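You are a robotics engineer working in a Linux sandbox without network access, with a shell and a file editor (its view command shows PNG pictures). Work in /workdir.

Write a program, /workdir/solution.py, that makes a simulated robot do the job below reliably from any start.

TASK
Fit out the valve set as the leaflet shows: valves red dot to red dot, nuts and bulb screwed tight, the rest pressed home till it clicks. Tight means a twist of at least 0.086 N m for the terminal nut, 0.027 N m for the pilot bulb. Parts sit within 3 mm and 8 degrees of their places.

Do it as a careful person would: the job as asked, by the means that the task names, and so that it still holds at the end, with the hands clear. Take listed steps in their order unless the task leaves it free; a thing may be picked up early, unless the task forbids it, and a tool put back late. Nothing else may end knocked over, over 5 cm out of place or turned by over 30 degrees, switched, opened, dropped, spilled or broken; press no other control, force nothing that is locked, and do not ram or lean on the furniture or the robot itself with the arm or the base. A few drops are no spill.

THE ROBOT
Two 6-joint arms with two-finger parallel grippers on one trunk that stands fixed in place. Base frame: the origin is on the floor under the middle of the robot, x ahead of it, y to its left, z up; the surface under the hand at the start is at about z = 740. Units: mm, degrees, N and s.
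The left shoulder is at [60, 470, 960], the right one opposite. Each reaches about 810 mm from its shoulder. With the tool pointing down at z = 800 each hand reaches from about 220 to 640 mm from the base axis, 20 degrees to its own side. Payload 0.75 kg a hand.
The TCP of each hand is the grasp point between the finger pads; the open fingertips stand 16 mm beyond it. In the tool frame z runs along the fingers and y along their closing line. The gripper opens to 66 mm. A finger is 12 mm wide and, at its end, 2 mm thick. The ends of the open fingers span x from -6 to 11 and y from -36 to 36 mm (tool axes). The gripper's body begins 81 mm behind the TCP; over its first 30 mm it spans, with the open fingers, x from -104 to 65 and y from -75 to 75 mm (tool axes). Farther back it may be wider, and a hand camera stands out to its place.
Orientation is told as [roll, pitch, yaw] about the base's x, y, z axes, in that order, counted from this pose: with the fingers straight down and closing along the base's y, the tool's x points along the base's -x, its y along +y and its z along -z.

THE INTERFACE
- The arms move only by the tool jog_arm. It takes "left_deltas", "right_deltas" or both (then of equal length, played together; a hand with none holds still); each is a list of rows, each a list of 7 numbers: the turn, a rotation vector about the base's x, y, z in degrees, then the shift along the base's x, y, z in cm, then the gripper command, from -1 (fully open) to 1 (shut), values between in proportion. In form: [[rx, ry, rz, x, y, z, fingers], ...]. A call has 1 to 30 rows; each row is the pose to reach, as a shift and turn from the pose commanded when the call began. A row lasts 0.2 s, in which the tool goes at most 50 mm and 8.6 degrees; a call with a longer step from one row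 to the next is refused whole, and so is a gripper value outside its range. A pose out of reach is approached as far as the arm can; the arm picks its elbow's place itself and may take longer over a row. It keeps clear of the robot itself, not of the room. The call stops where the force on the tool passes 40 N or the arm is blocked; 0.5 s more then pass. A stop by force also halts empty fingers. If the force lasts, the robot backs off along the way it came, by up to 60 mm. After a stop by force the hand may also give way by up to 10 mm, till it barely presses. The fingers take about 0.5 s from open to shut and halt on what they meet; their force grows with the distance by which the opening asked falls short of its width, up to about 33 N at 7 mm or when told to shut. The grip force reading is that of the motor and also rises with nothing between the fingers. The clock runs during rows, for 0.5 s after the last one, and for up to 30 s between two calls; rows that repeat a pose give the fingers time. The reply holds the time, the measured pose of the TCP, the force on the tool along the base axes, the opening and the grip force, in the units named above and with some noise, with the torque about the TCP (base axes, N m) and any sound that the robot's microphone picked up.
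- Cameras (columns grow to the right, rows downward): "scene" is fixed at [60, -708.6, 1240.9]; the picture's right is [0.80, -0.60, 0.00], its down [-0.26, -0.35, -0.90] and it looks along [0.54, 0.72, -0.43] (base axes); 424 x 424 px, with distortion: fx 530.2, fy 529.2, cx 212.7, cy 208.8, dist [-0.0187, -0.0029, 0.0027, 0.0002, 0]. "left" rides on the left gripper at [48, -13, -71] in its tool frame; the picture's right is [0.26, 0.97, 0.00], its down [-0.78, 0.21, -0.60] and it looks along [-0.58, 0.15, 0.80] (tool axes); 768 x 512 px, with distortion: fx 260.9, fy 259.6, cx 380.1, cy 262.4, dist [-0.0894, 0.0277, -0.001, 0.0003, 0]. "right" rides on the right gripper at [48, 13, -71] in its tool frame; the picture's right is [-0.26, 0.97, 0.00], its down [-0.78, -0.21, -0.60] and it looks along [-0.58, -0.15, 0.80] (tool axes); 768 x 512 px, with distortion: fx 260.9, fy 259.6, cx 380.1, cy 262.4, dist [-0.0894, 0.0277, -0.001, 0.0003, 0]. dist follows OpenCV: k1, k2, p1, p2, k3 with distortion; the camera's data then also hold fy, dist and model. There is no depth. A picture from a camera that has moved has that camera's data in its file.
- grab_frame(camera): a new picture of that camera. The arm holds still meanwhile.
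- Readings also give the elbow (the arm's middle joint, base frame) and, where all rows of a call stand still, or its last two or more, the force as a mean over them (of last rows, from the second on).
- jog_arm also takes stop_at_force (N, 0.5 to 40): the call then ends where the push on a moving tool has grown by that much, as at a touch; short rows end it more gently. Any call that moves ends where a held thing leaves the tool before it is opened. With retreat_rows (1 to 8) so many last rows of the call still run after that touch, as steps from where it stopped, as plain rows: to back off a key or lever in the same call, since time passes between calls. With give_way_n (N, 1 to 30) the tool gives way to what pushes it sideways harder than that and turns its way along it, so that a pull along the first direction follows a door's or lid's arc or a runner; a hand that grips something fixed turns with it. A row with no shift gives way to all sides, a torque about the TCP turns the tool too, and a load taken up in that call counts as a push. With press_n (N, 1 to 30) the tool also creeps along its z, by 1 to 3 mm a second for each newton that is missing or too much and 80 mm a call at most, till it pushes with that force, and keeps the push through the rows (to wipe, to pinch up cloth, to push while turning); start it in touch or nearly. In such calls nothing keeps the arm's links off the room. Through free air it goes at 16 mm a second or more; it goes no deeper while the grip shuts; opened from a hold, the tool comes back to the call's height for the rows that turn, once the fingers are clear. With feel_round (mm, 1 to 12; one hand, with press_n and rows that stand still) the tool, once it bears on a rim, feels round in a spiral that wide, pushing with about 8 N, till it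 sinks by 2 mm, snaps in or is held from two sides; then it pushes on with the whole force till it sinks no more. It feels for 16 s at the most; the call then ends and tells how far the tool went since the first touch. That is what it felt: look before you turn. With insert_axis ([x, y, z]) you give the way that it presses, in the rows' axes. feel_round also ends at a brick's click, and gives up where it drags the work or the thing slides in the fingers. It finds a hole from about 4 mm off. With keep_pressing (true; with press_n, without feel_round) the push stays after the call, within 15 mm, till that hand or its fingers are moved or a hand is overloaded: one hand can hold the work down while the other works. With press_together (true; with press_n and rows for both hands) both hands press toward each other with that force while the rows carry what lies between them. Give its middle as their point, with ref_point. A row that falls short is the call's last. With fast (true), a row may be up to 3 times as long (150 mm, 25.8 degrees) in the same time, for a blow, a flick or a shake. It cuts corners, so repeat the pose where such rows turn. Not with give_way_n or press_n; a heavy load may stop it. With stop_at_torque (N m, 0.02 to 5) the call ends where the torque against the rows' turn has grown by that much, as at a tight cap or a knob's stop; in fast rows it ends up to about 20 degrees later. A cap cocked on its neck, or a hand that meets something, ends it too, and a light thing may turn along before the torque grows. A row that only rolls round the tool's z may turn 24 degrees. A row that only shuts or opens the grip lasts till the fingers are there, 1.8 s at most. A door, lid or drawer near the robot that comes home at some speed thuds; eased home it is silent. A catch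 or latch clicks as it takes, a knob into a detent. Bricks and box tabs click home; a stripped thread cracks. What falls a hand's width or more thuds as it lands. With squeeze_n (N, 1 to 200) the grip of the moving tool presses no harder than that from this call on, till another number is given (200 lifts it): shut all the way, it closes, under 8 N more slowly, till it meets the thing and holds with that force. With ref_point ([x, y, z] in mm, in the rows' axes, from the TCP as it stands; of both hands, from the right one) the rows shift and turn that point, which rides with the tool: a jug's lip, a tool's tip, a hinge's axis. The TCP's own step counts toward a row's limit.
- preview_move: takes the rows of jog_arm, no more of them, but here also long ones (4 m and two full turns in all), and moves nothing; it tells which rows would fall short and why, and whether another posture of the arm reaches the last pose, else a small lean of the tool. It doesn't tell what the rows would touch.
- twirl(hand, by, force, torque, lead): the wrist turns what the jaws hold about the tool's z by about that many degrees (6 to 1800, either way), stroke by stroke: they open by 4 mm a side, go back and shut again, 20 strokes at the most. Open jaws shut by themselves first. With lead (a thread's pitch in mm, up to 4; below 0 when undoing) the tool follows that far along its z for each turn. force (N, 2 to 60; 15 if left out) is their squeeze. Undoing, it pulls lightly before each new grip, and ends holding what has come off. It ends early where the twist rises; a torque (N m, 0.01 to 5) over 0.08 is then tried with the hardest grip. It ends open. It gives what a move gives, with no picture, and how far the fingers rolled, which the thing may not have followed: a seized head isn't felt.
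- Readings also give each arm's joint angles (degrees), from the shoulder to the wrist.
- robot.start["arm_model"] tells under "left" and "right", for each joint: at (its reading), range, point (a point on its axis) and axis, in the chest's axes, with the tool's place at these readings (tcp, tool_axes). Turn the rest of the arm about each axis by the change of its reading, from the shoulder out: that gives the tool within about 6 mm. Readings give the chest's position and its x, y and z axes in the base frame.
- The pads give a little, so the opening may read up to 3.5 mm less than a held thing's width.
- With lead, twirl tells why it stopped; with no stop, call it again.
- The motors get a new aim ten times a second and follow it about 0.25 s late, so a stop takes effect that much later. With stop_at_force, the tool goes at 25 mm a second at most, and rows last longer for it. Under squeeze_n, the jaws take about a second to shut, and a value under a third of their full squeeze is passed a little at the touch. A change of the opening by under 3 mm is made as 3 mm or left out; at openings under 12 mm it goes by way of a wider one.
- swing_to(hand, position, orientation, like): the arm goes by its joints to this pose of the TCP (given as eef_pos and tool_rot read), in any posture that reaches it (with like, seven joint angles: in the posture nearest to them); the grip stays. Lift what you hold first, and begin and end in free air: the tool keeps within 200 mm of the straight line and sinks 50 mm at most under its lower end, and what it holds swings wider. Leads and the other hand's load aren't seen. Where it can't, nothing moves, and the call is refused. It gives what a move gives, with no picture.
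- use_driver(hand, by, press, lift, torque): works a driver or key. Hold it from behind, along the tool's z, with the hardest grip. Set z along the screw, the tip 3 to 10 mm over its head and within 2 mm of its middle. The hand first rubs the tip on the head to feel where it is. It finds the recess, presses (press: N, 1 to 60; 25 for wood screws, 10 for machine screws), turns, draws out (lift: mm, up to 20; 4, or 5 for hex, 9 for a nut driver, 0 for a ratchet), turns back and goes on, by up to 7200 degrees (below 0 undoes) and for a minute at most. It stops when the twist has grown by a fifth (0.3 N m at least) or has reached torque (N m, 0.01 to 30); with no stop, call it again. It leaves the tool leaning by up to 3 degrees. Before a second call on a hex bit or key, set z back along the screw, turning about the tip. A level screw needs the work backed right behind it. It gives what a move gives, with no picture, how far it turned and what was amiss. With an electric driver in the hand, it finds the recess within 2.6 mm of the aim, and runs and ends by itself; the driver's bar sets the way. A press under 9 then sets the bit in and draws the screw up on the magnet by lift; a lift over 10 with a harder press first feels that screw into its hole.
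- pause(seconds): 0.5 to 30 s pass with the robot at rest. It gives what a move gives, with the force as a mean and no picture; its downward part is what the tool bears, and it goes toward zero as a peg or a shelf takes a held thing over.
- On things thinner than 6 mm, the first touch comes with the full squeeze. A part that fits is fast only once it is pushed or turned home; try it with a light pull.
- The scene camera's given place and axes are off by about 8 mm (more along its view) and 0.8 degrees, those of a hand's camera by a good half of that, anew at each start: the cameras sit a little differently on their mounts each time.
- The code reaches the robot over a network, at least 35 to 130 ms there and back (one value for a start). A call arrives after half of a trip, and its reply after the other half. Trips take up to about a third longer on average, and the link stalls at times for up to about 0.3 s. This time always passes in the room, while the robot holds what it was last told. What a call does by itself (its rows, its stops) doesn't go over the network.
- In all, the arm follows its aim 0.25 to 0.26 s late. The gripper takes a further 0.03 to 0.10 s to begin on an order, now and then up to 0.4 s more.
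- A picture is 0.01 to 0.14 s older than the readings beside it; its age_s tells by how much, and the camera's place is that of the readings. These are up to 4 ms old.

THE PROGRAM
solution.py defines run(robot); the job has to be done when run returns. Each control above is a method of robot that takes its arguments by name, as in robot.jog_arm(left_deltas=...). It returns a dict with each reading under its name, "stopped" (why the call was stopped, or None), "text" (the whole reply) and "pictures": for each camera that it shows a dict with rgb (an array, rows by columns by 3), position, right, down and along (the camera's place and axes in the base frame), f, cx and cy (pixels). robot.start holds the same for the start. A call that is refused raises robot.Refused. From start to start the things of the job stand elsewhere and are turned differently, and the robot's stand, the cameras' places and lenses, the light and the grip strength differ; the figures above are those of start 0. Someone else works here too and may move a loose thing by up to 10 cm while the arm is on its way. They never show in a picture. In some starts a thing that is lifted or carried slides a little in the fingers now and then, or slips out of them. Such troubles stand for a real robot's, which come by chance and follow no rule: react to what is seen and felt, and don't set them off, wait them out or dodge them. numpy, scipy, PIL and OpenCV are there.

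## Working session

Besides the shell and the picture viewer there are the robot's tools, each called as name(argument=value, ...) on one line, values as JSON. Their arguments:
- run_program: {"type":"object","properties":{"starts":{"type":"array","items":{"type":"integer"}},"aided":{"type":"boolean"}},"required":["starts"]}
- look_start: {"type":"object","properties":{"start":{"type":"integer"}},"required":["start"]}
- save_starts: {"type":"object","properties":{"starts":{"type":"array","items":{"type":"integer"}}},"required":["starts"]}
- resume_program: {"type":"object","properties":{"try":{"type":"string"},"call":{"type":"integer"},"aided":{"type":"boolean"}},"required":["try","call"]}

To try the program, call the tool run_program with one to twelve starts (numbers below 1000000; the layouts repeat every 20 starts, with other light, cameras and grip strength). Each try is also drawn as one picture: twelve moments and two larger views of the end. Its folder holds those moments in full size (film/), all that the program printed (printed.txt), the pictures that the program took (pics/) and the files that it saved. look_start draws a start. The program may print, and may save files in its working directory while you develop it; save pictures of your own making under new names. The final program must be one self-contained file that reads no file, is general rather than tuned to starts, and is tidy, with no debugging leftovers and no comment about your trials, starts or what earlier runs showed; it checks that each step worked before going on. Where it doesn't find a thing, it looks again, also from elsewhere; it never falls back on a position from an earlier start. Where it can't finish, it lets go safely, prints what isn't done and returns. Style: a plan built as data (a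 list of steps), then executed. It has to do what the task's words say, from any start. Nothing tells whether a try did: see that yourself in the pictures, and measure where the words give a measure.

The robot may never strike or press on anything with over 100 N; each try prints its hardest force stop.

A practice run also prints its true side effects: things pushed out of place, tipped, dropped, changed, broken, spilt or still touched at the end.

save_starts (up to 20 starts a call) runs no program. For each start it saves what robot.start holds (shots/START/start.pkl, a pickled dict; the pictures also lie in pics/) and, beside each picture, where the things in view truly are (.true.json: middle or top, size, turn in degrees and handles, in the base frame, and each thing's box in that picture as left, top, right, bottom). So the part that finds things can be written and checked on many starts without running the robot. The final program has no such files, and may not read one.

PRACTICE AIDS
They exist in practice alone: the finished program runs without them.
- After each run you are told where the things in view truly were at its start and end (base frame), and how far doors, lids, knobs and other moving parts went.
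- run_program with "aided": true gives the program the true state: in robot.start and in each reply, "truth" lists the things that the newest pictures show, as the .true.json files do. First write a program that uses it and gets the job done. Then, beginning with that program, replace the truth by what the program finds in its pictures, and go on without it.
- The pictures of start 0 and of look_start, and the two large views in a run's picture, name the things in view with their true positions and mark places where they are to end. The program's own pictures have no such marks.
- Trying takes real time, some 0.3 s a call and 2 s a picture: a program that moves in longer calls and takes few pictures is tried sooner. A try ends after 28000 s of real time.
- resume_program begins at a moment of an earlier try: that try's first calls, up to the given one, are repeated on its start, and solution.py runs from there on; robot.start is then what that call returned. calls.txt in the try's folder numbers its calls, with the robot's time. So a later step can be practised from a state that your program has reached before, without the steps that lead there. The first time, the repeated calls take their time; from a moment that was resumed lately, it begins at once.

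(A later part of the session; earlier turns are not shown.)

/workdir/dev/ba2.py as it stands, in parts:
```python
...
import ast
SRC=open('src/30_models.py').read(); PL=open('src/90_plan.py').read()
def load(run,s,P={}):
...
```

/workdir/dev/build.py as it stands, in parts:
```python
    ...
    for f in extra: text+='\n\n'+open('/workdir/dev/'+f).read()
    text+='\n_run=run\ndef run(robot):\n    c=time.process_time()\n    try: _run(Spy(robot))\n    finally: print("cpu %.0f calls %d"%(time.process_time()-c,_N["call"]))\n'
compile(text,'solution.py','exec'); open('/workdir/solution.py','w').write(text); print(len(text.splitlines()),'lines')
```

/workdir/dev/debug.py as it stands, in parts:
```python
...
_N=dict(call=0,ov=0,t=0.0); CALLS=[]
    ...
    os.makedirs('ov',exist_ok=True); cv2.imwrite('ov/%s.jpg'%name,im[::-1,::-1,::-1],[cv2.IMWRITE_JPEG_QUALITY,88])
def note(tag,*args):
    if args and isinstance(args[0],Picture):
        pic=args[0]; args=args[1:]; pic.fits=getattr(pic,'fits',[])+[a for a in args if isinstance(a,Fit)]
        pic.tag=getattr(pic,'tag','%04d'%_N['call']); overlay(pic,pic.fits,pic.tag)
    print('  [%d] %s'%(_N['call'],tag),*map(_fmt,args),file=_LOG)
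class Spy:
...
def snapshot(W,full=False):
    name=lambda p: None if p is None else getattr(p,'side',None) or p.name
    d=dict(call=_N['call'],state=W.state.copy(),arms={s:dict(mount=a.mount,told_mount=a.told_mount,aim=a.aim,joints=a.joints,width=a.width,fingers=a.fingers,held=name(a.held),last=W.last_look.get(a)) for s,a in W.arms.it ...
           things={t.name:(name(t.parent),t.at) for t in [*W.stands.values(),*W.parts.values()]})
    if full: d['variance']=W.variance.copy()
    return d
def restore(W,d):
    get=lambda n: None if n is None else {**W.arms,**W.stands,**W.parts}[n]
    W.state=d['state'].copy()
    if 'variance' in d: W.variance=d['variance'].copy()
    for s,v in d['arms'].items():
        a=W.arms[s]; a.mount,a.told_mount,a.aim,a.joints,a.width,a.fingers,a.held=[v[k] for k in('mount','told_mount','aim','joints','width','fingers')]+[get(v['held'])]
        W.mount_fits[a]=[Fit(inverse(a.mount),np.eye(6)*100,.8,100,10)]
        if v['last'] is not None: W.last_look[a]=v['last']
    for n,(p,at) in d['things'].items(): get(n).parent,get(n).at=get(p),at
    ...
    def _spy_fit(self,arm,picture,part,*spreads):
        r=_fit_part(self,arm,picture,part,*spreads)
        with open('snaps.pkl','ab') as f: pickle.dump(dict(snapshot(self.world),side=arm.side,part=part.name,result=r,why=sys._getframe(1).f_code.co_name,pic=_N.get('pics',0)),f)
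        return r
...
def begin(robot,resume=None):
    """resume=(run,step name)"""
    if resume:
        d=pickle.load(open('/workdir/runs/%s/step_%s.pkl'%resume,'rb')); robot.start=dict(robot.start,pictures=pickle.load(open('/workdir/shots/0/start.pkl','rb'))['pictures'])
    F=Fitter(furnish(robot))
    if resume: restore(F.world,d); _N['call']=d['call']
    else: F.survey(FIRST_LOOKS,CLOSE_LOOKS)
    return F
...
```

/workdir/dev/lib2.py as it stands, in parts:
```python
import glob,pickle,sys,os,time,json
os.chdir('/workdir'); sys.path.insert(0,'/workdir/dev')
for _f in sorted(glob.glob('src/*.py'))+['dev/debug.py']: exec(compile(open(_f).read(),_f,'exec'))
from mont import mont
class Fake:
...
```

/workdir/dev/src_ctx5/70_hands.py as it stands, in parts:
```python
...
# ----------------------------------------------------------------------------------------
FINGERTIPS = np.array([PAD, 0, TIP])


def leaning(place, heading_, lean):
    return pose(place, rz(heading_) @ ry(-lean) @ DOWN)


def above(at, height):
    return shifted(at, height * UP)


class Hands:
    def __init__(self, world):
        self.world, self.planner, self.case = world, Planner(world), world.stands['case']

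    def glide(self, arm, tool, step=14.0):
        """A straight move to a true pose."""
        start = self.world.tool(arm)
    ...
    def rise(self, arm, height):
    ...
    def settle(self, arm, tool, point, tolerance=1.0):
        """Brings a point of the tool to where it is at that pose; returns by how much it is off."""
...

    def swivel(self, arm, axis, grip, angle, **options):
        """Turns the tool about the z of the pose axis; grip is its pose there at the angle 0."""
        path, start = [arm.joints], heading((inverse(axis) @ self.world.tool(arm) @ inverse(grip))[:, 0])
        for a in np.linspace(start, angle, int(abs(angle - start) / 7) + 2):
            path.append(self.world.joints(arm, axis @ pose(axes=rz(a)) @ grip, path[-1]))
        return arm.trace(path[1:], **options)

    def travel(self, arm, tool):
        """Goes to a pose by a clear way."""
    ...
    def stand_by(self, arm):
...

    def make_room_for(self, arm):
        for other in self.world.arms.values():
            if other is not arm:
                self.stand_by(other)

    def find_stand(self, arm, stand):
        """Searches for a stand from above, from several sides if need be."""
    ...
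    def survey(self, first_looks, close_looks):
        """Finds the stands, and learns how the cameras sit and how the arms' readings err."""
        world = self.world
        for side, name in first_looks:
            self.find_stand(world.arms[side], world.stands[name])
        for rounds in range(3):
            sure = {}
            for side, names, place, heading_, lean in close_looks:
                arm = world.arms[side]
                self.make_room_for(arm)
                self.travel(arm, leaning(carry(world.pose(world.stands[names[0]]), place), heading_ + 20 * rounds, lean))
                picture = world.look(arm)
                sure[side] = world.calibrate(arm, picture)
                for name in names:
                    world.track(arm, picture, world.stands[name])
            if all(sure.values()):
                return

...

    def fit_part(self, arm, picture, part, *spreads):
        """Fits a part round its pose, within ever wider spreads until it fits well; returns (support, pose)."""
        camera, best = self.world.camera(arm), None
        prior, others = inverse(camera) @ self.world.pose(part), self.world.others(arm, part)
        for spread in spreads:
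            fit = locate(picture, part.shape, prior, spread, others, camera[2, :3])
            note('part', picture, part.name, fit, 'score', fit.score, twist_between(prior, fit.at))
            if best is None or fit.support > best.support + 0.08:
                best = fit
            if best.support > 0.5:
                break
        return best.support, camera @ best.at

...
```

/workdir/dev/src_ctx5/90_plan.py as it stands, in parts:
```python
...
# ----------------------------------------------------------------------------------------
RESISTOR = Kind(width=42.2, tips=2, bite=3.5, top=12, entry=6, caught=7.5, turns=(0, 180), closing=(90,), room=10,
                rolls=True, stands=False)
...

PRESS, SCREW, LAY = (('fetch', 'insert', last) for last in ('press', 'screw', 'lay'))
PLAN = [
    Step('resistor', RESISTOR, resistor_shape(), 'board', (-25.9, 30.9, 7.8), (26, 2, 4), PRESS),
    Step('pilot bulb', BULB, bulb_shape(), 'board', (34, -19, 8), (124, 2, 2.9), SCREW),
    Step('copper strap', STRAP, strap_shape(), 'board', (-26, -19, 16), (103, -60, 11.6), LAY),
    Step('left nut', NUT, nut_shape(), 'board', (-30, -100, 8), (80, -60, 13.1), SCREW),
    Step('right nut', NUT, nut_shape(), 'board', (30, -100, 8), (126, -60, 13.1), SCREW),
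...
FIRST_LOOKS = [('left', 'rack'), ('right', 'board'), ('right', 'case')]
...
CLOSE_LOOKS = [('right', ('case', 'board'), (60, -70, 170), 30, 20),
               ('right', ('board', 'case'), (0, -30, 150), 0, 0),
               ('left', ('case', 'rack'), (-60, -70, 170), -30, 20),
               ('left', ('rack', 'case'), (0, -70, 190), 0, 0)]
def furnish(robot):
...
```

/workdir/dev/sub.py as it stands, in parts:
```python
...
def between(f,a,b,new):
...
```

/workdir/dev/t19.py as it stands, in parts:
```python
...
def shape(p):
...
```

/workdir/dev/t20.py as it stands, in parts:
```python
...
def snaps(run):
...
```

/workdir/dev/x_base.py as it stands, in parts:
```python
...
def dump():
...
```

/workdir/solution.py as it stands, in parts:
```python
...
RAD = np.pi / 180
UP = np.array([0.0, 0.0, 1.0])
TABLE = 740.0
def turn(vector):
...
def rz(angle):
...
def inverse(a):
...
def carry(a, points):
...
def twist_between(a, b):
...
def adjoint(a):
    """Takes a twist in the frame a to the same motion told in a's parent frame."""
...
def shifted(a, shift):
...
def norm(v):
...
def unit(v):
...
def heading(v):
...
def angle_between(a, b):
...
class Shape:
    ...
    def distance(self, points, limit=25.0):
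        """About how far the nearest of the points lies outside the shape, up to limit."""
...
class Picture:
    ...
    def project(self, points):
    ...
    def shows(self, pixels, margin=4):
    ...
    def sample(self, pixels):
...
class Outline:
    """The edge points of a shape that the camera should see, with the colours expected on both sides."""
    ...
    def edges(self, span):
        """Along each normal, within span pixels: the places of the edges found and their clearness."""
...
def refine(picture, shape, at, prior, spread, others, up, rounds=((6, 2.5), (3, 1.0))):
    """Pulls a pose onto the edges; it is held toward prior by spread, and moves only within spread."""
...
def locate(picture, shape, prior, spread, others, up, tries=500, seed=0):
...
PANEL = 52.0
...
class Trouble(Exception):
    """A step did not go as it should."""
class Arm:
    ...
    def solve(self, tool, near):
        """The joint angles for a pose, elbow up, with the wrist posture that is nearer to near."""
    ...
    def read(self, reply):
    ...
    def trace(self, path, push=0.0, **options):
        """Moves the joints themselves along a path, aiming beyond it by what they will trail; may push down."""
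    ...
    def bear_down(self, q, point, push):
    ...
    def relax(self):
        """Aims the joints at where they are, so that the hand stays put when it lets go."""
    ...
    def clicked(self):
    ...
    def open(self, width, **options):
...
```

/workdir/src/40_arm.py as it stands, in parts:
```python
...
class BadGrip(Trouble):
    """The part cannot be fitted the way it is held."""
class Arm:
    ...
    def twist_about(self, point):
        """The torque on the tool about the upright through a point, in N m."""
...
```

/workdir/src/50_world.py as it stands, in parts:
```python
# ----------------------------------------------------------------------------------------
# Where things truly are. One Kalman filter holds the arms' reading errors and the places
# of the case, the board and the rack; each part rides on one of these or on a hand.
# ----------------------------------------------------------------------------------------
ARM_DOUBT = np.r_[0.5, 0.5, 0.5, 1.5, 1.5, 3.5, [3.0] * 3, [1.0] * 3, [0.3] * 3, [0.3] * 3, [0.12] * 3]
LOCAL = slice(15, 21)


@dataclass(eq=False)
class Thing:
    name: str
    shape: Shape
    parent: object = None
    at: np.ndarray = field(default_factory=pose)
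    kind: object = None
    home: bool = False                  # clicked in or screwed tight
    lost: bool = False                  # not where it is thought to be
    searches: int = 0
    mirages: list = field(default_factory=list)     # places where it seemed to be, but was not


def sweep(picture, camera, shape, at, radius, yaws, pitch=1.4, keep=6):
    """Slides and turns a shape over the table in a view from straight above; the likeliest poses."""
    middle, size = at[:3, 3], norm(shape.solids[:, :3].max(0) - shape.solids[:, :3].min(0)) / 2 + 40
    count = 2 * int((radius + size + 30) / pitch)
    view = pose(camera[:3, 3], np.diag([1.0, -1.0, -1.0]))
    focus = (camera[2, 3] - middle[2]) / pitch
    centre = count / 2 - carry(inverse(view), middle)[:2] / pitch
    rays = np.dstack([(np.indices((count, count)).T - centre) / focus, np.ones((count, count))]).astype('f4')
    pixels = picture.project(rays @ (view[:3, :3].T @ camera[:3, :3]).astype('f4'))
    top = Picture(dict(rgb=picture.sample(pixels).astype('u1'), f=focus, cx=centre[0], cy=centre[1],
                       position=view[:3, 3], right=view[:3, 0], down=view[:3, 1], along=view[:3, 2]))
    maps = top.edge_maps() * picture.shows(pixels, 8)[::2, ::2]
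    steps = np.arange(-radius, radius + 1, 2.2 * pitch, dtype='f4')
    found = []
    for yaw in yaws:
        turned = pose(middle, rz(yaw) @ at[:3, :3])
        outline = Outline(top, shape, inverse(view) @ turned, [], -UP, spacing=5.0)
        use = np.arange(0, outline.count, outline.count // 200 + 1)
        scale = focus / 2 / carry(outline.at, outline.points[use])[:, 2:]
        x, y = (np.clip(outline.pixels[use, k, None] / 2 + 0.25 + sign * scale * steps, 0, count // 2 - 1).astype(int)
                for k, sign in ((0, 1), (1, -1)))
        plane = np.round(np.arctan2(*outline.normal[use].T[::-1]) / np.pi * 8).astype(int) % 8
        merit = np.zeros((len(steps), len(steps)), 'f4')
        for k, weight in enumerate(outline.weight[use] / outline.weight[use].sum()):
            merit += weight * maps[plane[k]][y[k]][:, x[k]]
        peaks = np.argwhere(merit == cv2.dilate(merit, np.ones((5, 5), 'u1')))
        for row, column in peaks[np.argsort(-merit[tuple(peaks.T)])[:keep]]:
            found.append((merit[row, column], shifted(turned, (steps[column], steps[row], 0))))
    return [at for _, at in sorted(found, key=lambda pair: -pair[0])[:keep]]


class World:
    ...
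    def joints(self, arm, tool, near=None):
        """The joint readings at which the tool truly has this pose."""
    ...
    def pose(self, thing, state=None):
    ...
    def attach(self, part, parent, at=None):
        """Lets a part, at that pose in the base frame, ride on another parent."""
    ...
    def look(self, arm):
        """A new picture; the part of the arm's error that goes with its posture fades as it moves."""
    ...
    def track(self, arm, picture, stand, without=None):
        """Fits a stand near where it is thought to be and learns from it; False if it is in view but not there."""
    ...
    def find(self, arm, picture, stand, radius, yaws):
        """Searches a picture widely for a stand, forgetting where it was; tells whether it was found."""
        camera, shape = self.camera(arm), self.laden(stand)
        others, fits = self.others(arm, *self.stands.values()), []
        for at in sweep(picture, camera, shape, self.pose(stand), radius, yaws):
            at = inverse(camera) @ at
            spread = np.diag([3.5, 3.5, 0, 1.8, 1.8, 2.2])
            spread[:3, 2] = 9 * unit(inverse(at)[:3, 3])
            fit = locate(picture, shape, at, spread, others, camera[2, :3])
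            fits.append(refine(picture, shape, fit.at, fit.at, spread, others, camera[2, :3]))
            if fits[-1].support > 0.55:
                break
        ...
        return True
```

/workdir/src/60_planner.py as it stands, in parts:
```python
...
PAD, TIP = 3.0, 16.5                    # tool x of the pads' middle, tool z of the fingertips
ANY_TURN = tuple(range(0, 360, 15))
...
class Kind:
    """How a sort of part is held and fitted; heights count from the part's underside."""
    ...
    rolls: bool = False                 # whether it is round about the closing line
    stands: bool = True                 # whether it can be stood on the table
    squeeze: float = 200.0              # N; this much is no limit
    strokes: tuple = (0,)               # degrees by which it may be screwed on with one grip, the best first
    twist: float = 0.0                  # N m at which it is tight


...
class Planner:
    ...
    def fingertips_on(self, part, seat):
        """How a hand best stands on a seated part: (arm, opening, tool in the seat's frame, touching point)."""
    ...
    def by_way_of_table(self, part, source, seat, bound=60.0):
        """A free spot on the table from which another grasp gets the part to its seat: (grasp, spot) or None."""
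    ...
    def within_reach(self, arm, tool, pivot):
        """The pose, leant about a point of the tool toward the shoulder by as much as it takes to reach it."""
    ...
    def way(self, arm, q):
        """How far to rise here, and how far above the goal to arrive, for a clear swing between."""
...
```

```bash
cd /workdir; python - <<'EOF'
import sys; sys.path.insert(0,'/workdir/dev'); from sub import *
H='src/70_hands.py'
sub(H,'''FINGERTIPS = np.array([PAD, 0, TIP])
''','''FINGERTIPS = np.array([PAD, 0, TIP])
# How a held part may have moved: along and about the tool's axes, and straight down. Still, slid, or knocked.
HOLD_DOUBTS = ((0.7, 0.4, 0.6, 1, 3, 1, 0.3), (0.9, 0.4, 0.9, 1.2, 8, 1.2, 4), (2.5, 0.5, 2.5, 2, 20, 2, 6))
DEPTH_DOUBT = 2.5                       # of a distance that is judged by a part's size in the picture
''')
sub(H,'''def above(at, height):
    return shifted(at, height * UP)
''','''def above(at, height):
    return shifted(at, height * UP)


def level_spread(at, doubts):
    """Doubts along and about the base's axes, as twists of a thing at that pose."""
    return adjoint(pose(axes=at[:3, :3].T)) @ np.diag(doubts)
''')
sub(H,'''        self.world, self.planner, self.case = world, Planner(world), world.stands['case']
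''','''        self.world, self.planner, self.case = world, Planner(world), world.stands['case']
        self.arm = world.arms['right']      # the arm at work
        self.depth_error = 0.0              # by how much the held part looks farther than it is
''')
sub(H,'''    def swivel(self, arm, axis, grip, angle, **options):''','''    def swivel(self, arm, axis, grip, angle, **options):''')
sub(H,'''        return arm.trace(path[1:], **options)
''','''        stopped = arm.trace(path[1:], **options)
        if stopped:
            raise Trouble(f'the {arm.side} arm was {stopped}')
''')
sub(H,'''    def make_room_for(self, arm):
        for other in self.world.arms.values():
            if other is not arm:
                self.stand_by(other)
''','''    def use(self, arm):
        """Puts an arm to work, with the other one out of its way."""
        for other in self.world.arms.values():
            if other is not arm:
                self.stand_by(other)
        self.arm = arm
''')
sub(H,'self.make_room_for(arm)','self.use(arm)')
sub(H,'''            self.find_stand(world.arms[side], world.stands[name])
''','''            self.arm = world.arms[side]
            self.find_stand(self.arm, world.stands[name])
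''')
between(H,'    def fit_part(self','', '''    def fit_part(self, arm, picture, part, at, spreads):
        """Fits a part round a pose, within ever wider spreads until it fits well; returns (support, pose)."""
        camera, best = self.world.camera(arm), None
        prior, others = inverse(camera) @ at, self.world.others(arm, part)
        for spread in spreads:
            fit = locate(picture, part.shape, prior, spread, others, camera[2, :3])
            note('part', picture, part.name, fit, 'score', fit.score, twist_between(prior, fit.at))
            if best is None or fit.support > best.support + 0.08:
                best = fit
            if best.support > 0.5:
                break
        return best.support, camera @ best.at

    def look_at_held(self, arm, stand):
        """Looks how the held part sits in the fingers, in which it may have slid or turned."""
        part, picture = arm.held, self.look(arm, stand)
        at, into = self.world.pose(part), adjoint(inverse(part.at) @ pose(FINGERTIPS - 2 * UP))
        ray = unit(carry(at, part.kind.top / 2 * UP) - self.world.camera(arm)[:3, 3])
        down, deep = (np.r_[at[:3, :3].T @ way, 0, 0, 0] for way in (UP, ray))
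        spreads = [np.c_[into @ np.diag(doubts[:6]), doubts[6] * down, DEPTH_DOUBT * deep] for doubts in HOLD_DOUBTS]
        expected = shifted(at, self.depth_error * ray)
        support, seen = self.fit_part(arm, picture, part, expected, spreads)
        if support < 0.18:
            raise BadGrip(f'the {part.name} is not seen well in the fingers')
        twist = twist_between(expected, seen)
        spread = min(spreads, key=lambda s: twist @ np.linalg.solve(s @ s.T, twist) + np.linalg.slogdet(s @ s.T)[1])
        self.depth_error += DEPTH_DOUBT * np.linalg.lstsq(spread, twist, rcond=None)[0][-1]
        note('held', [s is spread for s in spreads].index(True), 'depth', self.depth_error, 'change', np.linalg.solve(into, twist_between(at, shifted(seen, -self.depth_error * ray))))
        self.world.attach(part, arm, shifted(seen, -self.depth_error * ray))
''')
open('src/75_seeker.py','w').write('''# ----------------------------------------------------------------------------------------
# Keeping track of the loose parts, which may be moved by someone or slip out of the fingers
# ----------------------------------------------------------------------------------------
SIGHT_DOUBTS = ((1.5, 1.5, 0.3, 0.3, 0.3, 2), (6, 6, 0.5, 0.5, 0.5, 8), (4, 4, 3, 8, 8, 10))
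LEVELS = TABLE + np.array([0, 8, 18.8, PANEL, PANEL + 13])      # heights of what a part can lie on
# Where the hand looks from, counted from the place to be searched: back, aside, the tool's height, its heading.
VIEWPOINTS = ((70, 0, 915, 0), (120, 70, 930, -30), (120, -70, 930, 30), (190, 0, 950, 0), (10, 0, 950, 0))


def resting(shape, place, axes):
    """The pose of a shape with these axes whose middle is over that place and whose lowest point is at its height."""
    points = shape.edges[:, :3] @ axes.T
    return pose(place - np.r_[(points.min(0) + points.max(0))[:2] / 2, points[:, 2].min()], axes)


class Seeker(Hands):
    def turn_to_dot(self, arm, picture, part, at):
        """The pose, turned about its own z so that the part's red dot lies where the picture is reddest."""
        turned = [at @ pose(axes=rz(angle)) for angle in range(0, 360, 4)]
        into = inverse(self.world.camera(arm))
        colours = picture.sample(picture.project(np.array([[carry(into @ t, part.kind.dot) for t in turned]])))[0]
        red = (colours[:, 0] - colours[:, 1:].max(1)) / (colours[:, 0] + 60)
        red = np.convolve(np.r_[red[-2:], red, red[:2]], np.ones(5) / 5, 'valid')
        note('dot', red[0], red.max(), red.argmax() * 4, np.median(red))
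        return turned[red.argmax()] if red.max() > red[0] + 0.1 else at

    def sight(self, arm, part):
        """Looks exactly where a part that is to be picked up stands; returns the picture."""
        at = before = self.world.pose(part)
        picture = self.look(arm, part.parent or self.case, without=part)
        spreads = [level_spread(at, doubts) for doubts in SIGHT_DOUBTS[:3 if part.searches else 2]]
        support, at = self.fit_part(arm, picture, part, at, spreads)
        if support < 0.26:
            part.mirages.append(carry(before, part.kind.top / 2 * UP))
            raise Trouble(f'the {part.name} is not where it was')
        if part.kind.dot:
            at = self.fit_part(arm, picture, part, self.turn_to_dot(arm, picture, part, at), spreads[:1])[1]
        self.world.attach(part, part.parent, at)
        if norm((at - before)[:3, 3]) > 12 or abs(twist_between(before, at)[5]) > 15 and part.kind.turns != ANY_TURN:
            raise Trouble(f'the {part.name} does not stand as it did')
        return picture

    def check_neighbours(self, arm, picture, part):
        """A part near by that has left its place may now be in the fingers' way."""
        world, camera = self.world, self.world.camera(arm)
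        for other in world.parts.values():
            if other is part or other.lost or other.parent is self.case or other.searches > 2:
                continue
            if norm((world.pose(other) - world.pose(part))[:2, 3]) < 140:
                at, spread = inverse(camera) @ world.pose(other), level_spread(world.pose(other), SIGHT_DOUBTS[0])
                fit = refine(picture, other.shape, at, at, spread, world.others(arm, other), camera[2, :3])
                if fit.count >= 40 and fit.support < 0.2:
                    other.lost = True
                    raise Trouble(f'the {other.name} is not where it was')

    def sweep_for(self, arm, picture, part, middle, reach):
        """Poses round a place at which the picture has edges like the part's, standing or lying on something."""
        camera, obstacles = self.world.camera(arm), self.planner.obstacles(part)
        case, eye, found = inverse(self.world.pose(self.case)), camera[:3, 3], []
        for dx, dy, tilt in itertools.product(reach, reach, part.kind.rests):
            tile = middle[:2] + (dx, dy)
            on_case = abs(carry(case, (*tile, 0))[:2]) - (150, 95)
            yaws = (0,) if len(part.kind.turns) > 2 or part.kind.dot else range(0, 360 // len(part.kind.turns), 12)
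            for level in [TABLE + 5] * (on_case.max() > -45) + [TABLE + PANEL] * (on_case.max() < 45):
                at = resting(part.shape, np.r_[tile, level], turn(tilt))
                if picture.shows(picture.project(carry(inverse(camera), at[:3, 3])), -40):
                    found += sweep(picture, camera, part.shape, at, 48, range(0, 360, 12) if any(tilt) else yaws, 0.6, 3)
        for _, at in sorted(found, key=lambda pair: -pair[0])[:24]:
            points = carry(at, np.r_[part.shape.edges[::4, :3], part.shape.solids[:, :3]])
            centre, lowest = points.mean(0), points[:, 2].min()
            for level in LEVELS[abs(LEVELS - lowest) < 20]:
                shift = (eye - centre) * (level - lowest) / (eye - centre)[2]
                if obstacles.distance(points + shift) > -2.5 and (
                        level == TABLE or obstacles.distance(points + shift - 3 * UP) < -0.5):
                    yield shifted(at, shift)

    def best_match(self, arm, picture, part, poses):
        """The pose near one of these at which the part fits the picture best, or None."""
        camera, others, best = self.world.camera(arm), self.world.others(arm, part), (0.0, None)
        for at in poses:
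            fit = locate(picture, part.shape, inverse(camera) @ at, level_spread(at, (3, 3, 1, 2, 2, 7)), others, camera[2, :3])
            middle = carry(camera @ fit.at, part.kind.top / 2 * UP)
            note('match', part.name, fit, 'score', fit.score, middle, 'tilt', angle_between(at[:3, 2], UP))
            doubted = sum(norm(middle - place) < 8 for place in part.mirages) > 1
            if fit.support > 0.33 and fit.count >= 25 and not doubted and fit.score > best[0]:
                best = fit.score, camera @ fit.at, fit
        note('best', picture, *best[2:])
        return best[1]

    def seek(self, part, likely):
        """Looks for a part at the likely poses and then all around, from several sides; tells whether it was found."""
        world, last = self.world, self.world.pose(part)[:3, 3]
        arm = min(world.arms.values(), key=lambda a: norm(last - a.shoulder) - 60 * (a is self.arm))
        self.use(arm)
        part.searches += 1
        for count, (back, aside, height, heading_) in enumerate(VIEWPOINTS):
            self.travel(arm, leaning((np.clip(last[0] - back, 260, 520), last[1] + aside, height), heading_, 0))
            picture = self.look(arm, self.case, without=part)
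            for stand in world.stands.values():
                if stand is not self.case and not world.track(arm, picture, stand, part):
                    note('stand not seen', stand)
            at = self.best_match(arm, picture, part, likely)
            if at is None:
                reach = (-90, 0, 90) if count < 3 else (-180, -90, 0, 90, 180)
                at = self.best_match(arm, picture, part, self.sweep_for(arm, picture, part, last, reach))
            if at is not None:
                points = carry(at, part.shape.edges[::4, :3])
                under = [s for s in world.stands.values() if s.shape.distance(carry(inverse(world.pose(s)), points)) < 3]
                world.attach(part, under[0] if under else None, at)
                note('FOUND', part, part.parent, at[:3, 3], 'tilt', angle_between(at[:3, 2], UP), 'moved', norm(at[:3, 3] - last))
                part.lost = False
                return True
        return False
''')
W='src/50_world.py'
sub(W,'''the likeliest poses."""''','''the likeliest (merit, pose) pairs."""''')
sub(W,'''    return [at for _, at in sorted(found, key=lambda pair: -pair[0])[:keep]]''','''    return sorted(found, key=lambda pair: -pair[0])[:keep]''')
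sub(W,'for at in sweep(picture','for _, at in sweep(picture')
P='src/60_planner.py'
sub(P,'''    twist: float = 0.0                  # N m at which it is tight
''','''    turning: float = 0.0                # degrees within which it should come down its thread
    twist: float = 0.0                  # N m at which it is tight
    last_squeeze: float = 200.0         # N, for tightening it
    rests: tuple = ((0, 0, 0),)         # how it may come to lie, as rotation vectors
    dot: tuple = ()                     # the place of its red dot
''')
open('src/80_fitter.py','w').write('''# ----------------------------------------------------------------------------------------
# The actions that a step of the plan is made of. Each one checks its own result and does
# only what is still wanting, so that a step can be begun again after a trouble.
# ----------------------------------------------------------------------------------------
ATTEMPTS, TOUCHES = 7, 15


class Probing:
    """Where a hole may be, counted from where it is seen, after the touches that have missed it."""

    def __init__(self):
        self.places = np.indices((21, 21)).reshape(2, -1).T / 2 - 5
        self.chance = self.bell((0, 0), 0.9) + 0.04 * self.bell((0, 0), 2.2)

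    def bell(self, middle, width):
        return np.exp(-0.5 * ((self.places - middle) ** 2).sum(1) / width ** 2)

    def missed(self, place):
        self.chance *= 1 - 0.8 * self.bell(place, 0.85)

    def best(self):
        return np.r_[max(self.places, key=lambda place: self.chance @ self.bell(place, 0.9)), 0]


class Fitter(Seeker):
    grasp = None                        # by which the held part was taken
    source = None                       # where it was taken from: its parent and its pose on that

    def __init__(self, world, plan):
        super().__init__(world)
        self.plan = plan

    def seat(self, step):
        return self.world.pose(self.case) @ step.place

    def offset(self, step):
        """By how much the middle of the step's part is off its place."""
        part = self.world.parts[step.name]
        at, middle = inverse(self.seat(step)) @ self.world.pose(part), part.kind.top / 2 * UP
        note('STATE', at[:3, 3], 'tilt', at[:2, 2] / RAD, 'yaw', heading(at[:, 0]))
        return carry(at, middle) - middle

    def seated(self, step):
        """Whether the part stands free on or in its socket."""
        part, off = self.world.parts[step.name], self.offset(step)
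        return (part.parent is self.case and norm(off[:2]) < 3.5 and off[2] < part.kind.caught + 1.5
                and angle_between(self.world.pose(part)[:3, 2], UP) < 12)

    def pick(self, part, grasp):
        world, arm, kind = self.world, grasp.arm, part.kind
        goal = lambda: world.pose(part) @ grasp.pick
        tallest = max(world.pose(p)[2, 3] + p.kind.top for p in world.parts.values() if p.parent is part.parent)
        self.use(arm)
        arm.open(kind.width + kind.room)
        self.travel(arm, above(goal(), max(26, tallest + 12 - carry(goal(), FINGERTIPS)[2])))
        self.check_neighbours(arm, self.sight(arm, part), part)
        self.glide(arm, above(goal(), 16))
        self.sight(arm, part)
        if self.settle(arm, goal(), FINGERTIPS)[2] > 4.5:
            raise Trouble(f'the fingers did not get down beside the {part.name}')
        arm.open(0, squeeze_n=kind.squeeze)
        note('closed', arm.width)
        if not -4.5 < arm.width - kind.width < 1.5:
            part.mirages.append(carry(world.pose(part), kind.top / 2 * UP))
            raise Trouble(f'the fingers did not close on the {part.name}')
        self.grasp, self.source, self.depth_error = grasp, (part.parent, part.at), 0.0
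        world.attach(part, arm)
        part.at = shifted(part.at, (0, -carry(part.at, kind.top / 2 * UP)[1], 0)) @ grasp.pick @ inverse(grasp.place)
        arm.held = part
        self.rise(arm, 28)
        self.look_at_held(arm, self.source[0] or self.case)

    def lower(self, arm, stand, place, entry, caught):
        """Lowers the held part to a pose on a stand or the table, feeling for the hole; tells whether it went in."""
        world, part, probing, drift, rim = self.world, arm.held, Probing(), np.zeros(3), entry + 1
        there = lambda: world.pose(stand) @ place if stand else place
        goal = lambda shift: self.planner.within_reach(arm, shifted(there(), shift) @ inverse(part.at), part.at[:3, 3])
        self.travel(arm, above(there(), entry + 28) @ inverse(part.at))
        self.look_at_held(arm, stand or self.case)
        for count in range(TOUCHES):
            probe = probing.best()
            self.glide(arm, goal(probe + (entry + 9) * UP - drift))
            if count % 3 == 0:
                self.look_at_held(arm, stand or self.case)
            landing = probe
            for aimed in (*np.arange(entry + 5.5, 0.5, -3.5), -1.5):
                self.glide(arm, goal(probe + aimed * UP - drift))
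                foot = (world.pose(part) - there())[:3, 3]
                note('FOOT', aimed, foot, 'probe', probe[:2], 'drift', drift)
                if aimed > entry:
                    landing = foot
                    drift = np.clip(drift + 0.6 * (foot - probe - aimed * UP) * [1, 1, 0], -3, 3)
                elif foot[2] > aimed + 2.6:
                    break
            if foot[2] < caught + rim - entry - 1 and norm(foot[:2]) < 6:
                return True
            note('missed', foot)
            probing.missed((landing + foot)[:2] / 2)
            rim += 0.5 * np.clip(foot[2] - rim, 0, 3)
        return False

    def let_go(self, arm, parent, at):
        part, arm.held = arm.held, None
        self.world.attach(part, parent, at)
        arm.relax()
        arm.open(part.kind.width + part.kind.room)

    def set_down(self, arm, stand, place):
        """Sets the held part down on the table or back where it came from."""
        part, depth = arm.held, arm.held.kind.sunk if stand else 0
        went_in = self.lower(arm, stand, place, depth + 1, max(3.5, depth - 4))
        at = self.world.pose(stand) @ place if stand else place
        self.let_go(arm, stand, shifted(at, (self.world.pose(part) - at)[:3, 3] * [1, 1, 0]))
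        part.lost = not went_in
        self.rise(arm, 35)

    def put_back(self, arm):
        parent, at = self.source
        self.set_down(arm, parent, at @ self.grasp.pick @ inverse(self.grasp.place))

    def find(self, step):
        part = self.world.parts[step.name]
        return self.seek(part, [self.world.pose(part), self.seat(step),
                                self.world.pose(self.world.stands[step.stand]) @ pose(step.store)])

    def fetch(self, step):
        """Takes the part up so that it can be fitted, standing it on the table once if that is easier."""
        part, planner = self.world.parts[step.name], self.planner
        if part.lost and not self.find(step):
            raise Trouble(f'the {part.name} was not found')
        if self.arm.held or self.seated(step):
            return
        part.home = False
        grasp = planner.grasp(part, self.world.pose(part), self.seat(step))
        if part.kind.stands and (grasp is None or grasp.cost > 8 and part.parent):
            detour = planner.by_way_of_table(part, self.world.pose(part), self.seat(step), grasp.cost - 3 if grasp else 60)
            if detour:
                note('via table', detour[0].arm.side, detour[0].cost)
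                self.pick(part, detour[0])
                self.set_down(detour[0].arm, None, detour[1])
                grasp = planner.grasp(part, self.world.pose(part), self.seat(step))
        if grasp is None:
            raise Trouble(f'the {part.name} is out of reach')
        note('grasp', grasp.arm.side, grasp.cost, -np.arcsin(grasp.place[2, 0]) / RAD, grasp.stroke)
        self.pick(part, grasp)

    def insert(self, step):
        """Lowers the part into its socket or onto its post, as far as it goes freely."""
        self.arm.sounds = \'\'
        if self.arm.held and not self.lower(self.arm, self.case, step.place, step.kind.entry, step.kind.caught):
            raise BadGrip(f'the {step.name} does not go in')

    def lay(self, step):
        if self.arm.held:
            self.let_go(self.arm, self.case, self.seat(step))
            self.rise(self.arm, 30)

    def push(self, arm, tool, point, most):
        """Pushes straight down, harder and harder, until it clicks or that point of the tool sinks past its place."""
        for force in range(10, most + 1, 4):
            height = (carry(self.world.tool(arm), point) - carry(tool, point))[2]
            note('push', force, height, arm.force)
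            if arm.clicked() or height < -4:
                break
            if arm.bear_down(self.world.joints(arm, above(tool, height - 0.5)), point, force):
                break

    def press(self, step):
        """Presses the part home till it clicks: in the grip, or else with the fingertips from above."""
        part, arm = self.world.parts[step.name], self.arm
        if arm.held:
            tool = self.planner.within_reach(arm, self.seat(step) @ inverse(part.at), part.at[:3, 3])
            self.push(arm, tool, carry(part.at, part.kind.top / 2 * UP), 30)
            part.home = arm.clicked()
            note('pressed', self.offset(step), arm.sounds)
            if not part.home:
                arm.relax()
                self.look_at_held(arm, self.case)
                if self.offset(step)[2] > part.kind.caught:
                    raise Trouble(f'the {part.name} is not in its socket')
            self.lay(step)
        if not part.home:
            self.press_from_above(step)

    def press_from_above(self, step):
        part = self.world.parts[step.name]
        arm, opening, tool, point = self.planner.fingertips_on(part, self.seat(step))
        self.use(arm)
        self.travel(arm, above(self.seat(step) @ tool, 28))
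        arm.open(opening)
        arm.sounds = \'\'
        self.look(arm, self.case, without=part)
        tool = self.seat(step) @ tool
        self.settle(arm, above(tool, part.kind.caught + 3), point)
        for height in np.arange(part.kind.caught - 1, -2, -3):
            self.glide(arm, above(tool, height))
            if (carry(self.world.tool(arm), point) - carry(tool, point))[2] > height + 2:
                break
        self.push(arm, tool, point, 46)
        part.home = arm.clicked()
        arm.relax()
        self.rise(arm, 30)
        if not part.home:
            raise Trouble(f'the {part.name} does not click home')

    def seen_seated(self, step, doubts):
        """Where the part is seen to sit, in the frame of its seat."""
        part = self.world.parts[step.name]
        picture = self.look(self.arm, self.case, without=part)
        support, at = self.fit_part(self.arm, picture, part, self.world.pose(part), [np.diag(doubts)])
        at = inverse(self.seat(step)) @ at
        if support < 0.2 or norm(at[:2, 3]) > 4:
            raise Trouble(f'the {part.name} is not seen in its place')
        return at

    def confirm(self, step):
        at = self.seen_seated(step, (0.7, 0.7, 1.5, 1, 1, 1.5))
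        note('SEATED', twist_between(pose(), at))

    def stroke(self, step, squeeze):
        """Turns the part clockwise with that squeeze, or the bare fingers with none; returns the twist at the end."""
        arm, grasp, kind = self.arm, self.grasp, step.kind
        if squeeze:
            arm.open(0, squeeze_n=squeeze)
            if arm.width < kind.width - 5:
                raise Trouble(f'the fingers did not close on the {step.name}')
        self.swivel(arm, self.seat(step), grasp.place, -grasp.stroke, push=1.5, rest=0)
        twist = arm.twist_about(self.seat(step)[:3, 3] + (arm.told - self.world.tool(arm))[:3, 3])
        note('stroke', squeeze, 'twist', twist, 'tz', arm.torque[2], 'w', arm.width)
        if squeeze:
            arm.open(kind.width + kind.room)
        self.swivel(arm, self.seat(step), grasp.place, 0)
        return twist

    def reach_round(self, step):
        """Brings the open fingers round a part that stands on its thread."""
        part, seat = self.world.parts[step.name], self.seat(step)
        if self.arm.held:
            self.swivel(self.arm, above(seat, self.offset(step)[2]), inverse(part.at), -self.grasp.stroke, push=4)
            self.let_go(self.arm, self.case, above(seat, self.offset(step)[2]))
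            self.swivel(self.arm, seat, self.grasp.place, 0)
            return
        self.grasp = self.planner.grasp(part, seat, seat)
        if self.grasp is None:
            raise Trouble(f'the {part.name} is out of reach')
        self.use(self.grasp.arm)
        self.arm.open(part.kind.width + part.kind.room)
        self.travel(self.arm, above(seat @ self.grasp.place, 30))
        self.look(self.arm, self.case, without=part)
        self.settle(self.arm, self.seat(step) @ self.grasp.place, FINGERTIPS)

    def screw(self, step):
        """Screws the part down stroke by stroke, until the twist has stayed over the tight mark three times."""
        part, kind = self.world.parts[step.name], step.kind
        if part.home:
            return
        self.reach_round(step)
        idle, twists = np.mean([self.stroke(step, 0) for _ in range(3)]), []
        for count in range(int(kind.turning / self.grasp.stroke) + 8):
            if count % 2 == 0 or twists:
                height = self.seen_seated(step, (0.5, 0.5, 2, 1.5, 1.5, 1.5))[2, 3]
                self.world.attach(part, self.case, above(self.seat(step), height))
                note('HEIGHT', count, height, 'idle', idle)
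            firm = height < 1.5 and (twists or count % 3 == 0)
            twist = self.stroke(step, kind.last_squeeze if firm else kind.squeeze) - idle
            twists = twists + [twist * bool(firm)] if twist > 0.045 and height < 1.5 else []
            part.home = len(twists) >= 3 and min(twists[-3:]) > 0 and np.mean(twists[-3:]) > kind.twist + 0.01
            if part.home:
                note('tight', count, twists)
                break
        self.rise(self.arm, 30)
        if not part.home:
            raise Trouble(f'the {part.name} does not come tight')

    def get_clear(self):
        """Lets go of what the hand grips without carrying it, and lifts the hand."""
        arm = self.arm
        arm.relax()
        for part in self.world.parts.values():
            if part.parent is arm and part is not arm.held:
                at = self.world.pose(part)
                self.world.attach(part, None, above(at, TABLE - at[2, 3]))
        if not arm.held and arm.fingers == 1:
            arm.open(arm.width + 10)
        if self.world.tool(arm)[2, 3] < 930:
            self.rise(arm, 35)

    def recover(self, step, trouble):
        """Clears the hand after a trouble, and has the parts looked for whose places are in doubt."""
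        self.get_clear()
        if self.arm.held and isinstance(trouble, BadGrip):
            self.put_back(self.arm)
        if not self.arm.held:
            self.world.parts[step.name].lost = True
            for other in self.plan:
                part = self.world.parts[other.name]
                if other is not step and part.lost and part.searches == 0:
                    self.find(other)

    def carry_out(self, step):
        trouble = None
        for _ in range(ATTEMPTS):
            try:
                if trouble:
                    self.recover(step, trouble)
                for action in step.actions:
                    getattr(self, action)(step)
                return
            except Trouble as new:
                trouble = new
                print(f'{step.name}: {trouble}')
                note('TROUBLE', trouble)
        raise trouble

    def withdraw(self):
        """Puts down what is still held, and takes both hands away from the work."""
        for _ in range(3):
            try:
                self.get_clear()
                if self.arm.held:
                    self.put_back(self.arm)
                for arm in self.world.arms.values():
                    self.stand_by(arm)
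                return
            except Trouble as trouble:
                print(f'withdrawing: {trouble}')
''')
L='src/90_plan.py'
between(L,'RESISTOR = Kind','PRESS, SCREW, LAY','''UPRIGHT, LYING = (0, 0, 0), (0, 90, 0)
RESISTOR = Kind(width=42.2, tips=2, bite=3.5, top=12, entry=6, caught=7.5, turns=(0, 180), closing=(90,), room=10,
                rolls=True, stands=False, sunk=2)
BULB = Kind(width=16, tips=16.5, bite=5, top=31.5, entry=9.8, caught=6.5, room=10, squeeze=12, strokes=(90, 70, 50),
            turning=1200, twist=0.027, last_squeeze=16, stands=False, sunk=9.5, rests=(UPRIGHT, LYING))
STRAP = Kind(width=12.1, tips=0.5, bite=6, top=9.1, entry=10.5, caught=3.5, turns=(0, 180))
NUT = Kind(width=18.7, tips=4.5, bite=4, top=11.25, entry=9.7, caught=7, room=10, squeeze=24, strokes=(70, 55, 40),
           turning=3200, twist=0.086, rests=(UPRIGHT, LYING))
KNOB = Kind(width=20.8, tips=3.5, bite=4.5, top=17.2, entry=12, caught=8.5, rests=(UPRIGHT, LYING))
WHEEL = Kind(width=28.3, tips=7, bite=4, top=19.5, entry=19.6, caught=14)
CONDENSER = Kind(width=16.2, tips=22, bite=8, top=44.9, entry=12, caught=9, turns=(0, 180), closing=(90,),
                 stands=False, sunk=11.5, rests=(UPRIGHT, LYING))
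COIL = Kind(width=14.5, tips=56, bite=8, top=77, entry=12, caught=9.3, turns=(0, 180), closing=(90,),
            stands=False, sunk=11, rests=(UPRIGHT, LYING))
VALVE = Kind(width=39.5, tips=55, bite=8, top=84, entry=12, caught=9.5, turns=(0,), closing=ANY_TURN, room=12,
             sunk=11, rests=(UPRIGHT, (0, 84.5, 0)), dot=(0, -10.47, 83.6))


@dataclass
class Step:
    name: str
    kind: Kind
    shape: Shape
    stand: str                          # what the part lies on at first
    store: tuple                        # its place there
    seat: tuple                         # its place on the case, the height counted from the panel
    actions: tuple                      # names of the Fitter's actions

    @property
    def place(self):
        return pose(np.add(self.seat, (0, 0, PANEL)))


''')
sub(L,"(('fetch', 'insert', last) for","(('fetch', 'insert', last, 'confirm') for")
s=open(L).read()
open(L,'w').write(s.rstrip('\n')+'''


def run(robot):
    fitter, undone = Fitter(furnish(robot), PLAN), list(PLAN)
    try:
        fitter.survey(FIRST_LOOKS, CLOSE_LOOKS)
        while undone:
            note('=====', undone[0].name, fitter)
            fitter.carry_out(undone[0])
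            undone.pop(0)
    except Trouble as trouble:
        print(f'Stopped: {trouble}.')
    fitter.withdraw()
    print('Not done: ' + ', '.join(step.name for step in undone) + '.' if undone else 'All parts are fitted.')
''')
sub(P,'''    stands: bool = True                 # whether it can be stood on the table
''','''    stands: bool = True                 # whether it can be stood on the table
    sunk: float = 0.0                   # how deep it sits in its store
''')
D='dev/debug.py'
sub(D,'''def note(tag,*args):
''','''def note(tag,*args):
    if tag=='=====' and isinstance(args[-1],Hands):
        pickle.dump(snapshot(args[-1].world,True),open('step_%s.pkl'%args[0],'wb')); args=args[:1]
    if tag=='TROUBLE' and _LOG is not sys.stdout: print('   at call',_N['call'])
''')
sub(D,'''part=part.name,result=r,''','''part=part.name,result=r,prior=spreads[0],''')
sub(D,"F=Fitter(furnish(robot))","F=Fitter(furnish(robot),PLAN)")
sub(D,"last=W.last_look.get(a)) for","last=W.last_look.get(a),offsets=list(a.offsets[-30:])) for")
sub(D,"        if v['last'] is not None:","        a.offsets=list(v.get('offsets',[]))\n        if v['last'] is not None:")
EOF
python dev/build.py; python -m pyflakes solution.py 2>/dev/null | head
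cat > dev/t26.py <<'EOF'
# search for a part in saved pictures, pretending it was moved
from ba2 import *
W=furnish(Fake()); F=Fitter(W,PLAN); rng=np.random.default_rng(0); verbose=len(sys.argv)>2
import lib2
if not verbose: lib2.note=lambda *a:0
run=sys.argv[1]; S=snaps(run); seen=set()
for s in S:
    if s['why']!='sight' or s['part'] in seen: continue
    seen.add(s['part']); restore(W,s); arm=W.arms[s['side']]; pic=load(run,s); cam=W.camera(arm)
    c=[o for o in W.parts.values() if o.parent is W.parts[s['part']].parent and pic.shows(pic.project(carry(inverse(cam),W.pose(o)[:3,3])),30) and Outline(pic,o.shape,inverse(cam)@W.pose(o),W.others(arm,o),cam[2,:3]).count>50]
    if not c: continue
    o=c[rng.integers(len(c))]; true=W.pose(o); last=true[:3,3]+rz(rng.uniform(0,360))[:,0]*rng.uniform(20,100); t=time.time()
    ps=list(F.sweep_for(arm,pic,o,last,(-90,0,90))); t1=time.time(); at=F.best_match(arm,pic,o,ps)
    print(s['part'],'|',o.name,len(ps),None if at is None else twist_between(true,at),'%.1f %.1f s'%(t1-t,time.time()-t1))
EOF
cd dev; python t26.py 014_start34
```

```text
2033 linesTraceback (most recent call last):
  File "/workdir/dev/t26.py", line 13, in <module>
    ps=list(F.sweep_for(arm,pic,o,last,(-90,0,90))); t1=time.time(); at=F.best_match(arm,pic,o,ps)
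  File "src/75_seeker.py", line 64, in sweep_for
    for level in [TABLE + 5] * (on_case.max() > -45) + [TABLE + PANEL] * (on_case.max() < 45):
                 ~~~~~~~~~~~~^~~~~~~~~~~~~~~~~~~~~~~
TypeError: can't multiply sequence by non-int of type 'numpy.bool'
```

```bash
cd /workdir; python - <<'EOF'
import sys; sys.path.insert(0,'/workdir/dev'); from sub import *
S='src/75_seeker.py'
sub(S,"on_case = abs(carry(case, (*tile, 0))[:2]) - (150, 95)","beside_case = float(max(abs(carry(case, (*tile, 0))[:2]) - (150, 95)))")
sub(S,"(on_case.max() > -45) + [TABLE + PANEL] * (on_case.max() < 45)","(beside_case > -45) + [TABLE + PANEL] * (beside_case < 45)")
EOF
cd dev; python t26.py 014_start34 & python t26.py 014_start37 > /tmp/o2; wait; cat /tmp/o2
```

```text
resistor | condenser 27 [  0.3   -0.01  -0.36   0.2    0.38 179.86] 2.3 0.5 s
pilot bulb | right wheel 28 [-0.16 -0.23  0.31  0.6   0.22 93.98] 0.2 0.4 s
copper strap | left wheel 20 [ 0.35 -0.52  1.   -0.17  0.09 94.04] 0.2 0.5 s
left nut | right knob 30 [-0.07 -0.22  0.41 -0.03  0.22 94.  ] 0.6 0.5 s
right nut | right nut 18 [-0.3   0.34 -0.89 -0.38 -0.4  93.99] 1.2 0.2 s
left knob | left wheel 26 [-0.12 -0.08 -0.02 -0.01  0.06 94.03] 0.3 0.4 s
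right knob | left wheel 27 [ 0.2  -0.52  0.52  0.09  0.22 94.05] 0.3 0.4 s
left wheel | left wheel 16 [ 0.02  0.04  0.39  0.37 -0.34 94.03] 0.2 0.4 s
right wheel | right wheel 28 [-0.23 -0.09  0.58  0.21  0.08 94.05] 0.3 0.7 s
condenser | condenser 36 [  1.31   0.23  -0.03  -2.87  -0.3  179.74] 1.7 0.9 s
green coil | green coil 17 [  0.48   1.12   0.41   0.01  -2.21 179.65] 1.1 0.6 s
yellow coil | red coil 24 [   0.37   -5.8     2.23   -1.09    3.05 -178.77] 3.7 0.5 s
red coil | first valve 19 [ 0.35  0.49 -1.52 -0.07 -0.51 91.3 ] 1.4 0.4 s
third valve | second valve 15 [33.89 67.97 10.03 -1.77 -2.9  90.39] 2.7 0.5 s
second valve | blue valve 10 [-0.51  0.06 -0.81  0.13  1.07 97.66] 2.1 0.2 s
blue valve | blue valve 16 [ 2.62 -0.9  -0.92 -2.27 -1.11 89.28] 2.9 0.3 s
first valve | first valve 34 [ 0.11  0.54 -2.04 -0.24 -0.03 94.53] 0.7 0.9 s
resistor | condenser 28 [   0.47    0.23    0.1     0.54    0.34 -179.73] 2.4 0.6 s
pilot bulb | left wheel 26 [-0.09 -0.69  0.83  0.3  -0.11 79.37] 0.2 0.4 s
```

```bash
cd /workdir; python - <<'EOF'
import sys; sys.path.insert(0,'/workdir/dev'); from sub import *
S='src/75_seeker.py'
sub(S," or other.parent is self.case or other.searches > 2:"," or other.parent is self.case:")
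sub(S,'''            if at is not None:
                points''','''            if at is not None:
                at = self.turn_to_dot(arm, picture, part, at) if part.kind.dot else at
                points''')
EOF
python dev/build.py
```

```text
2034 lines
```

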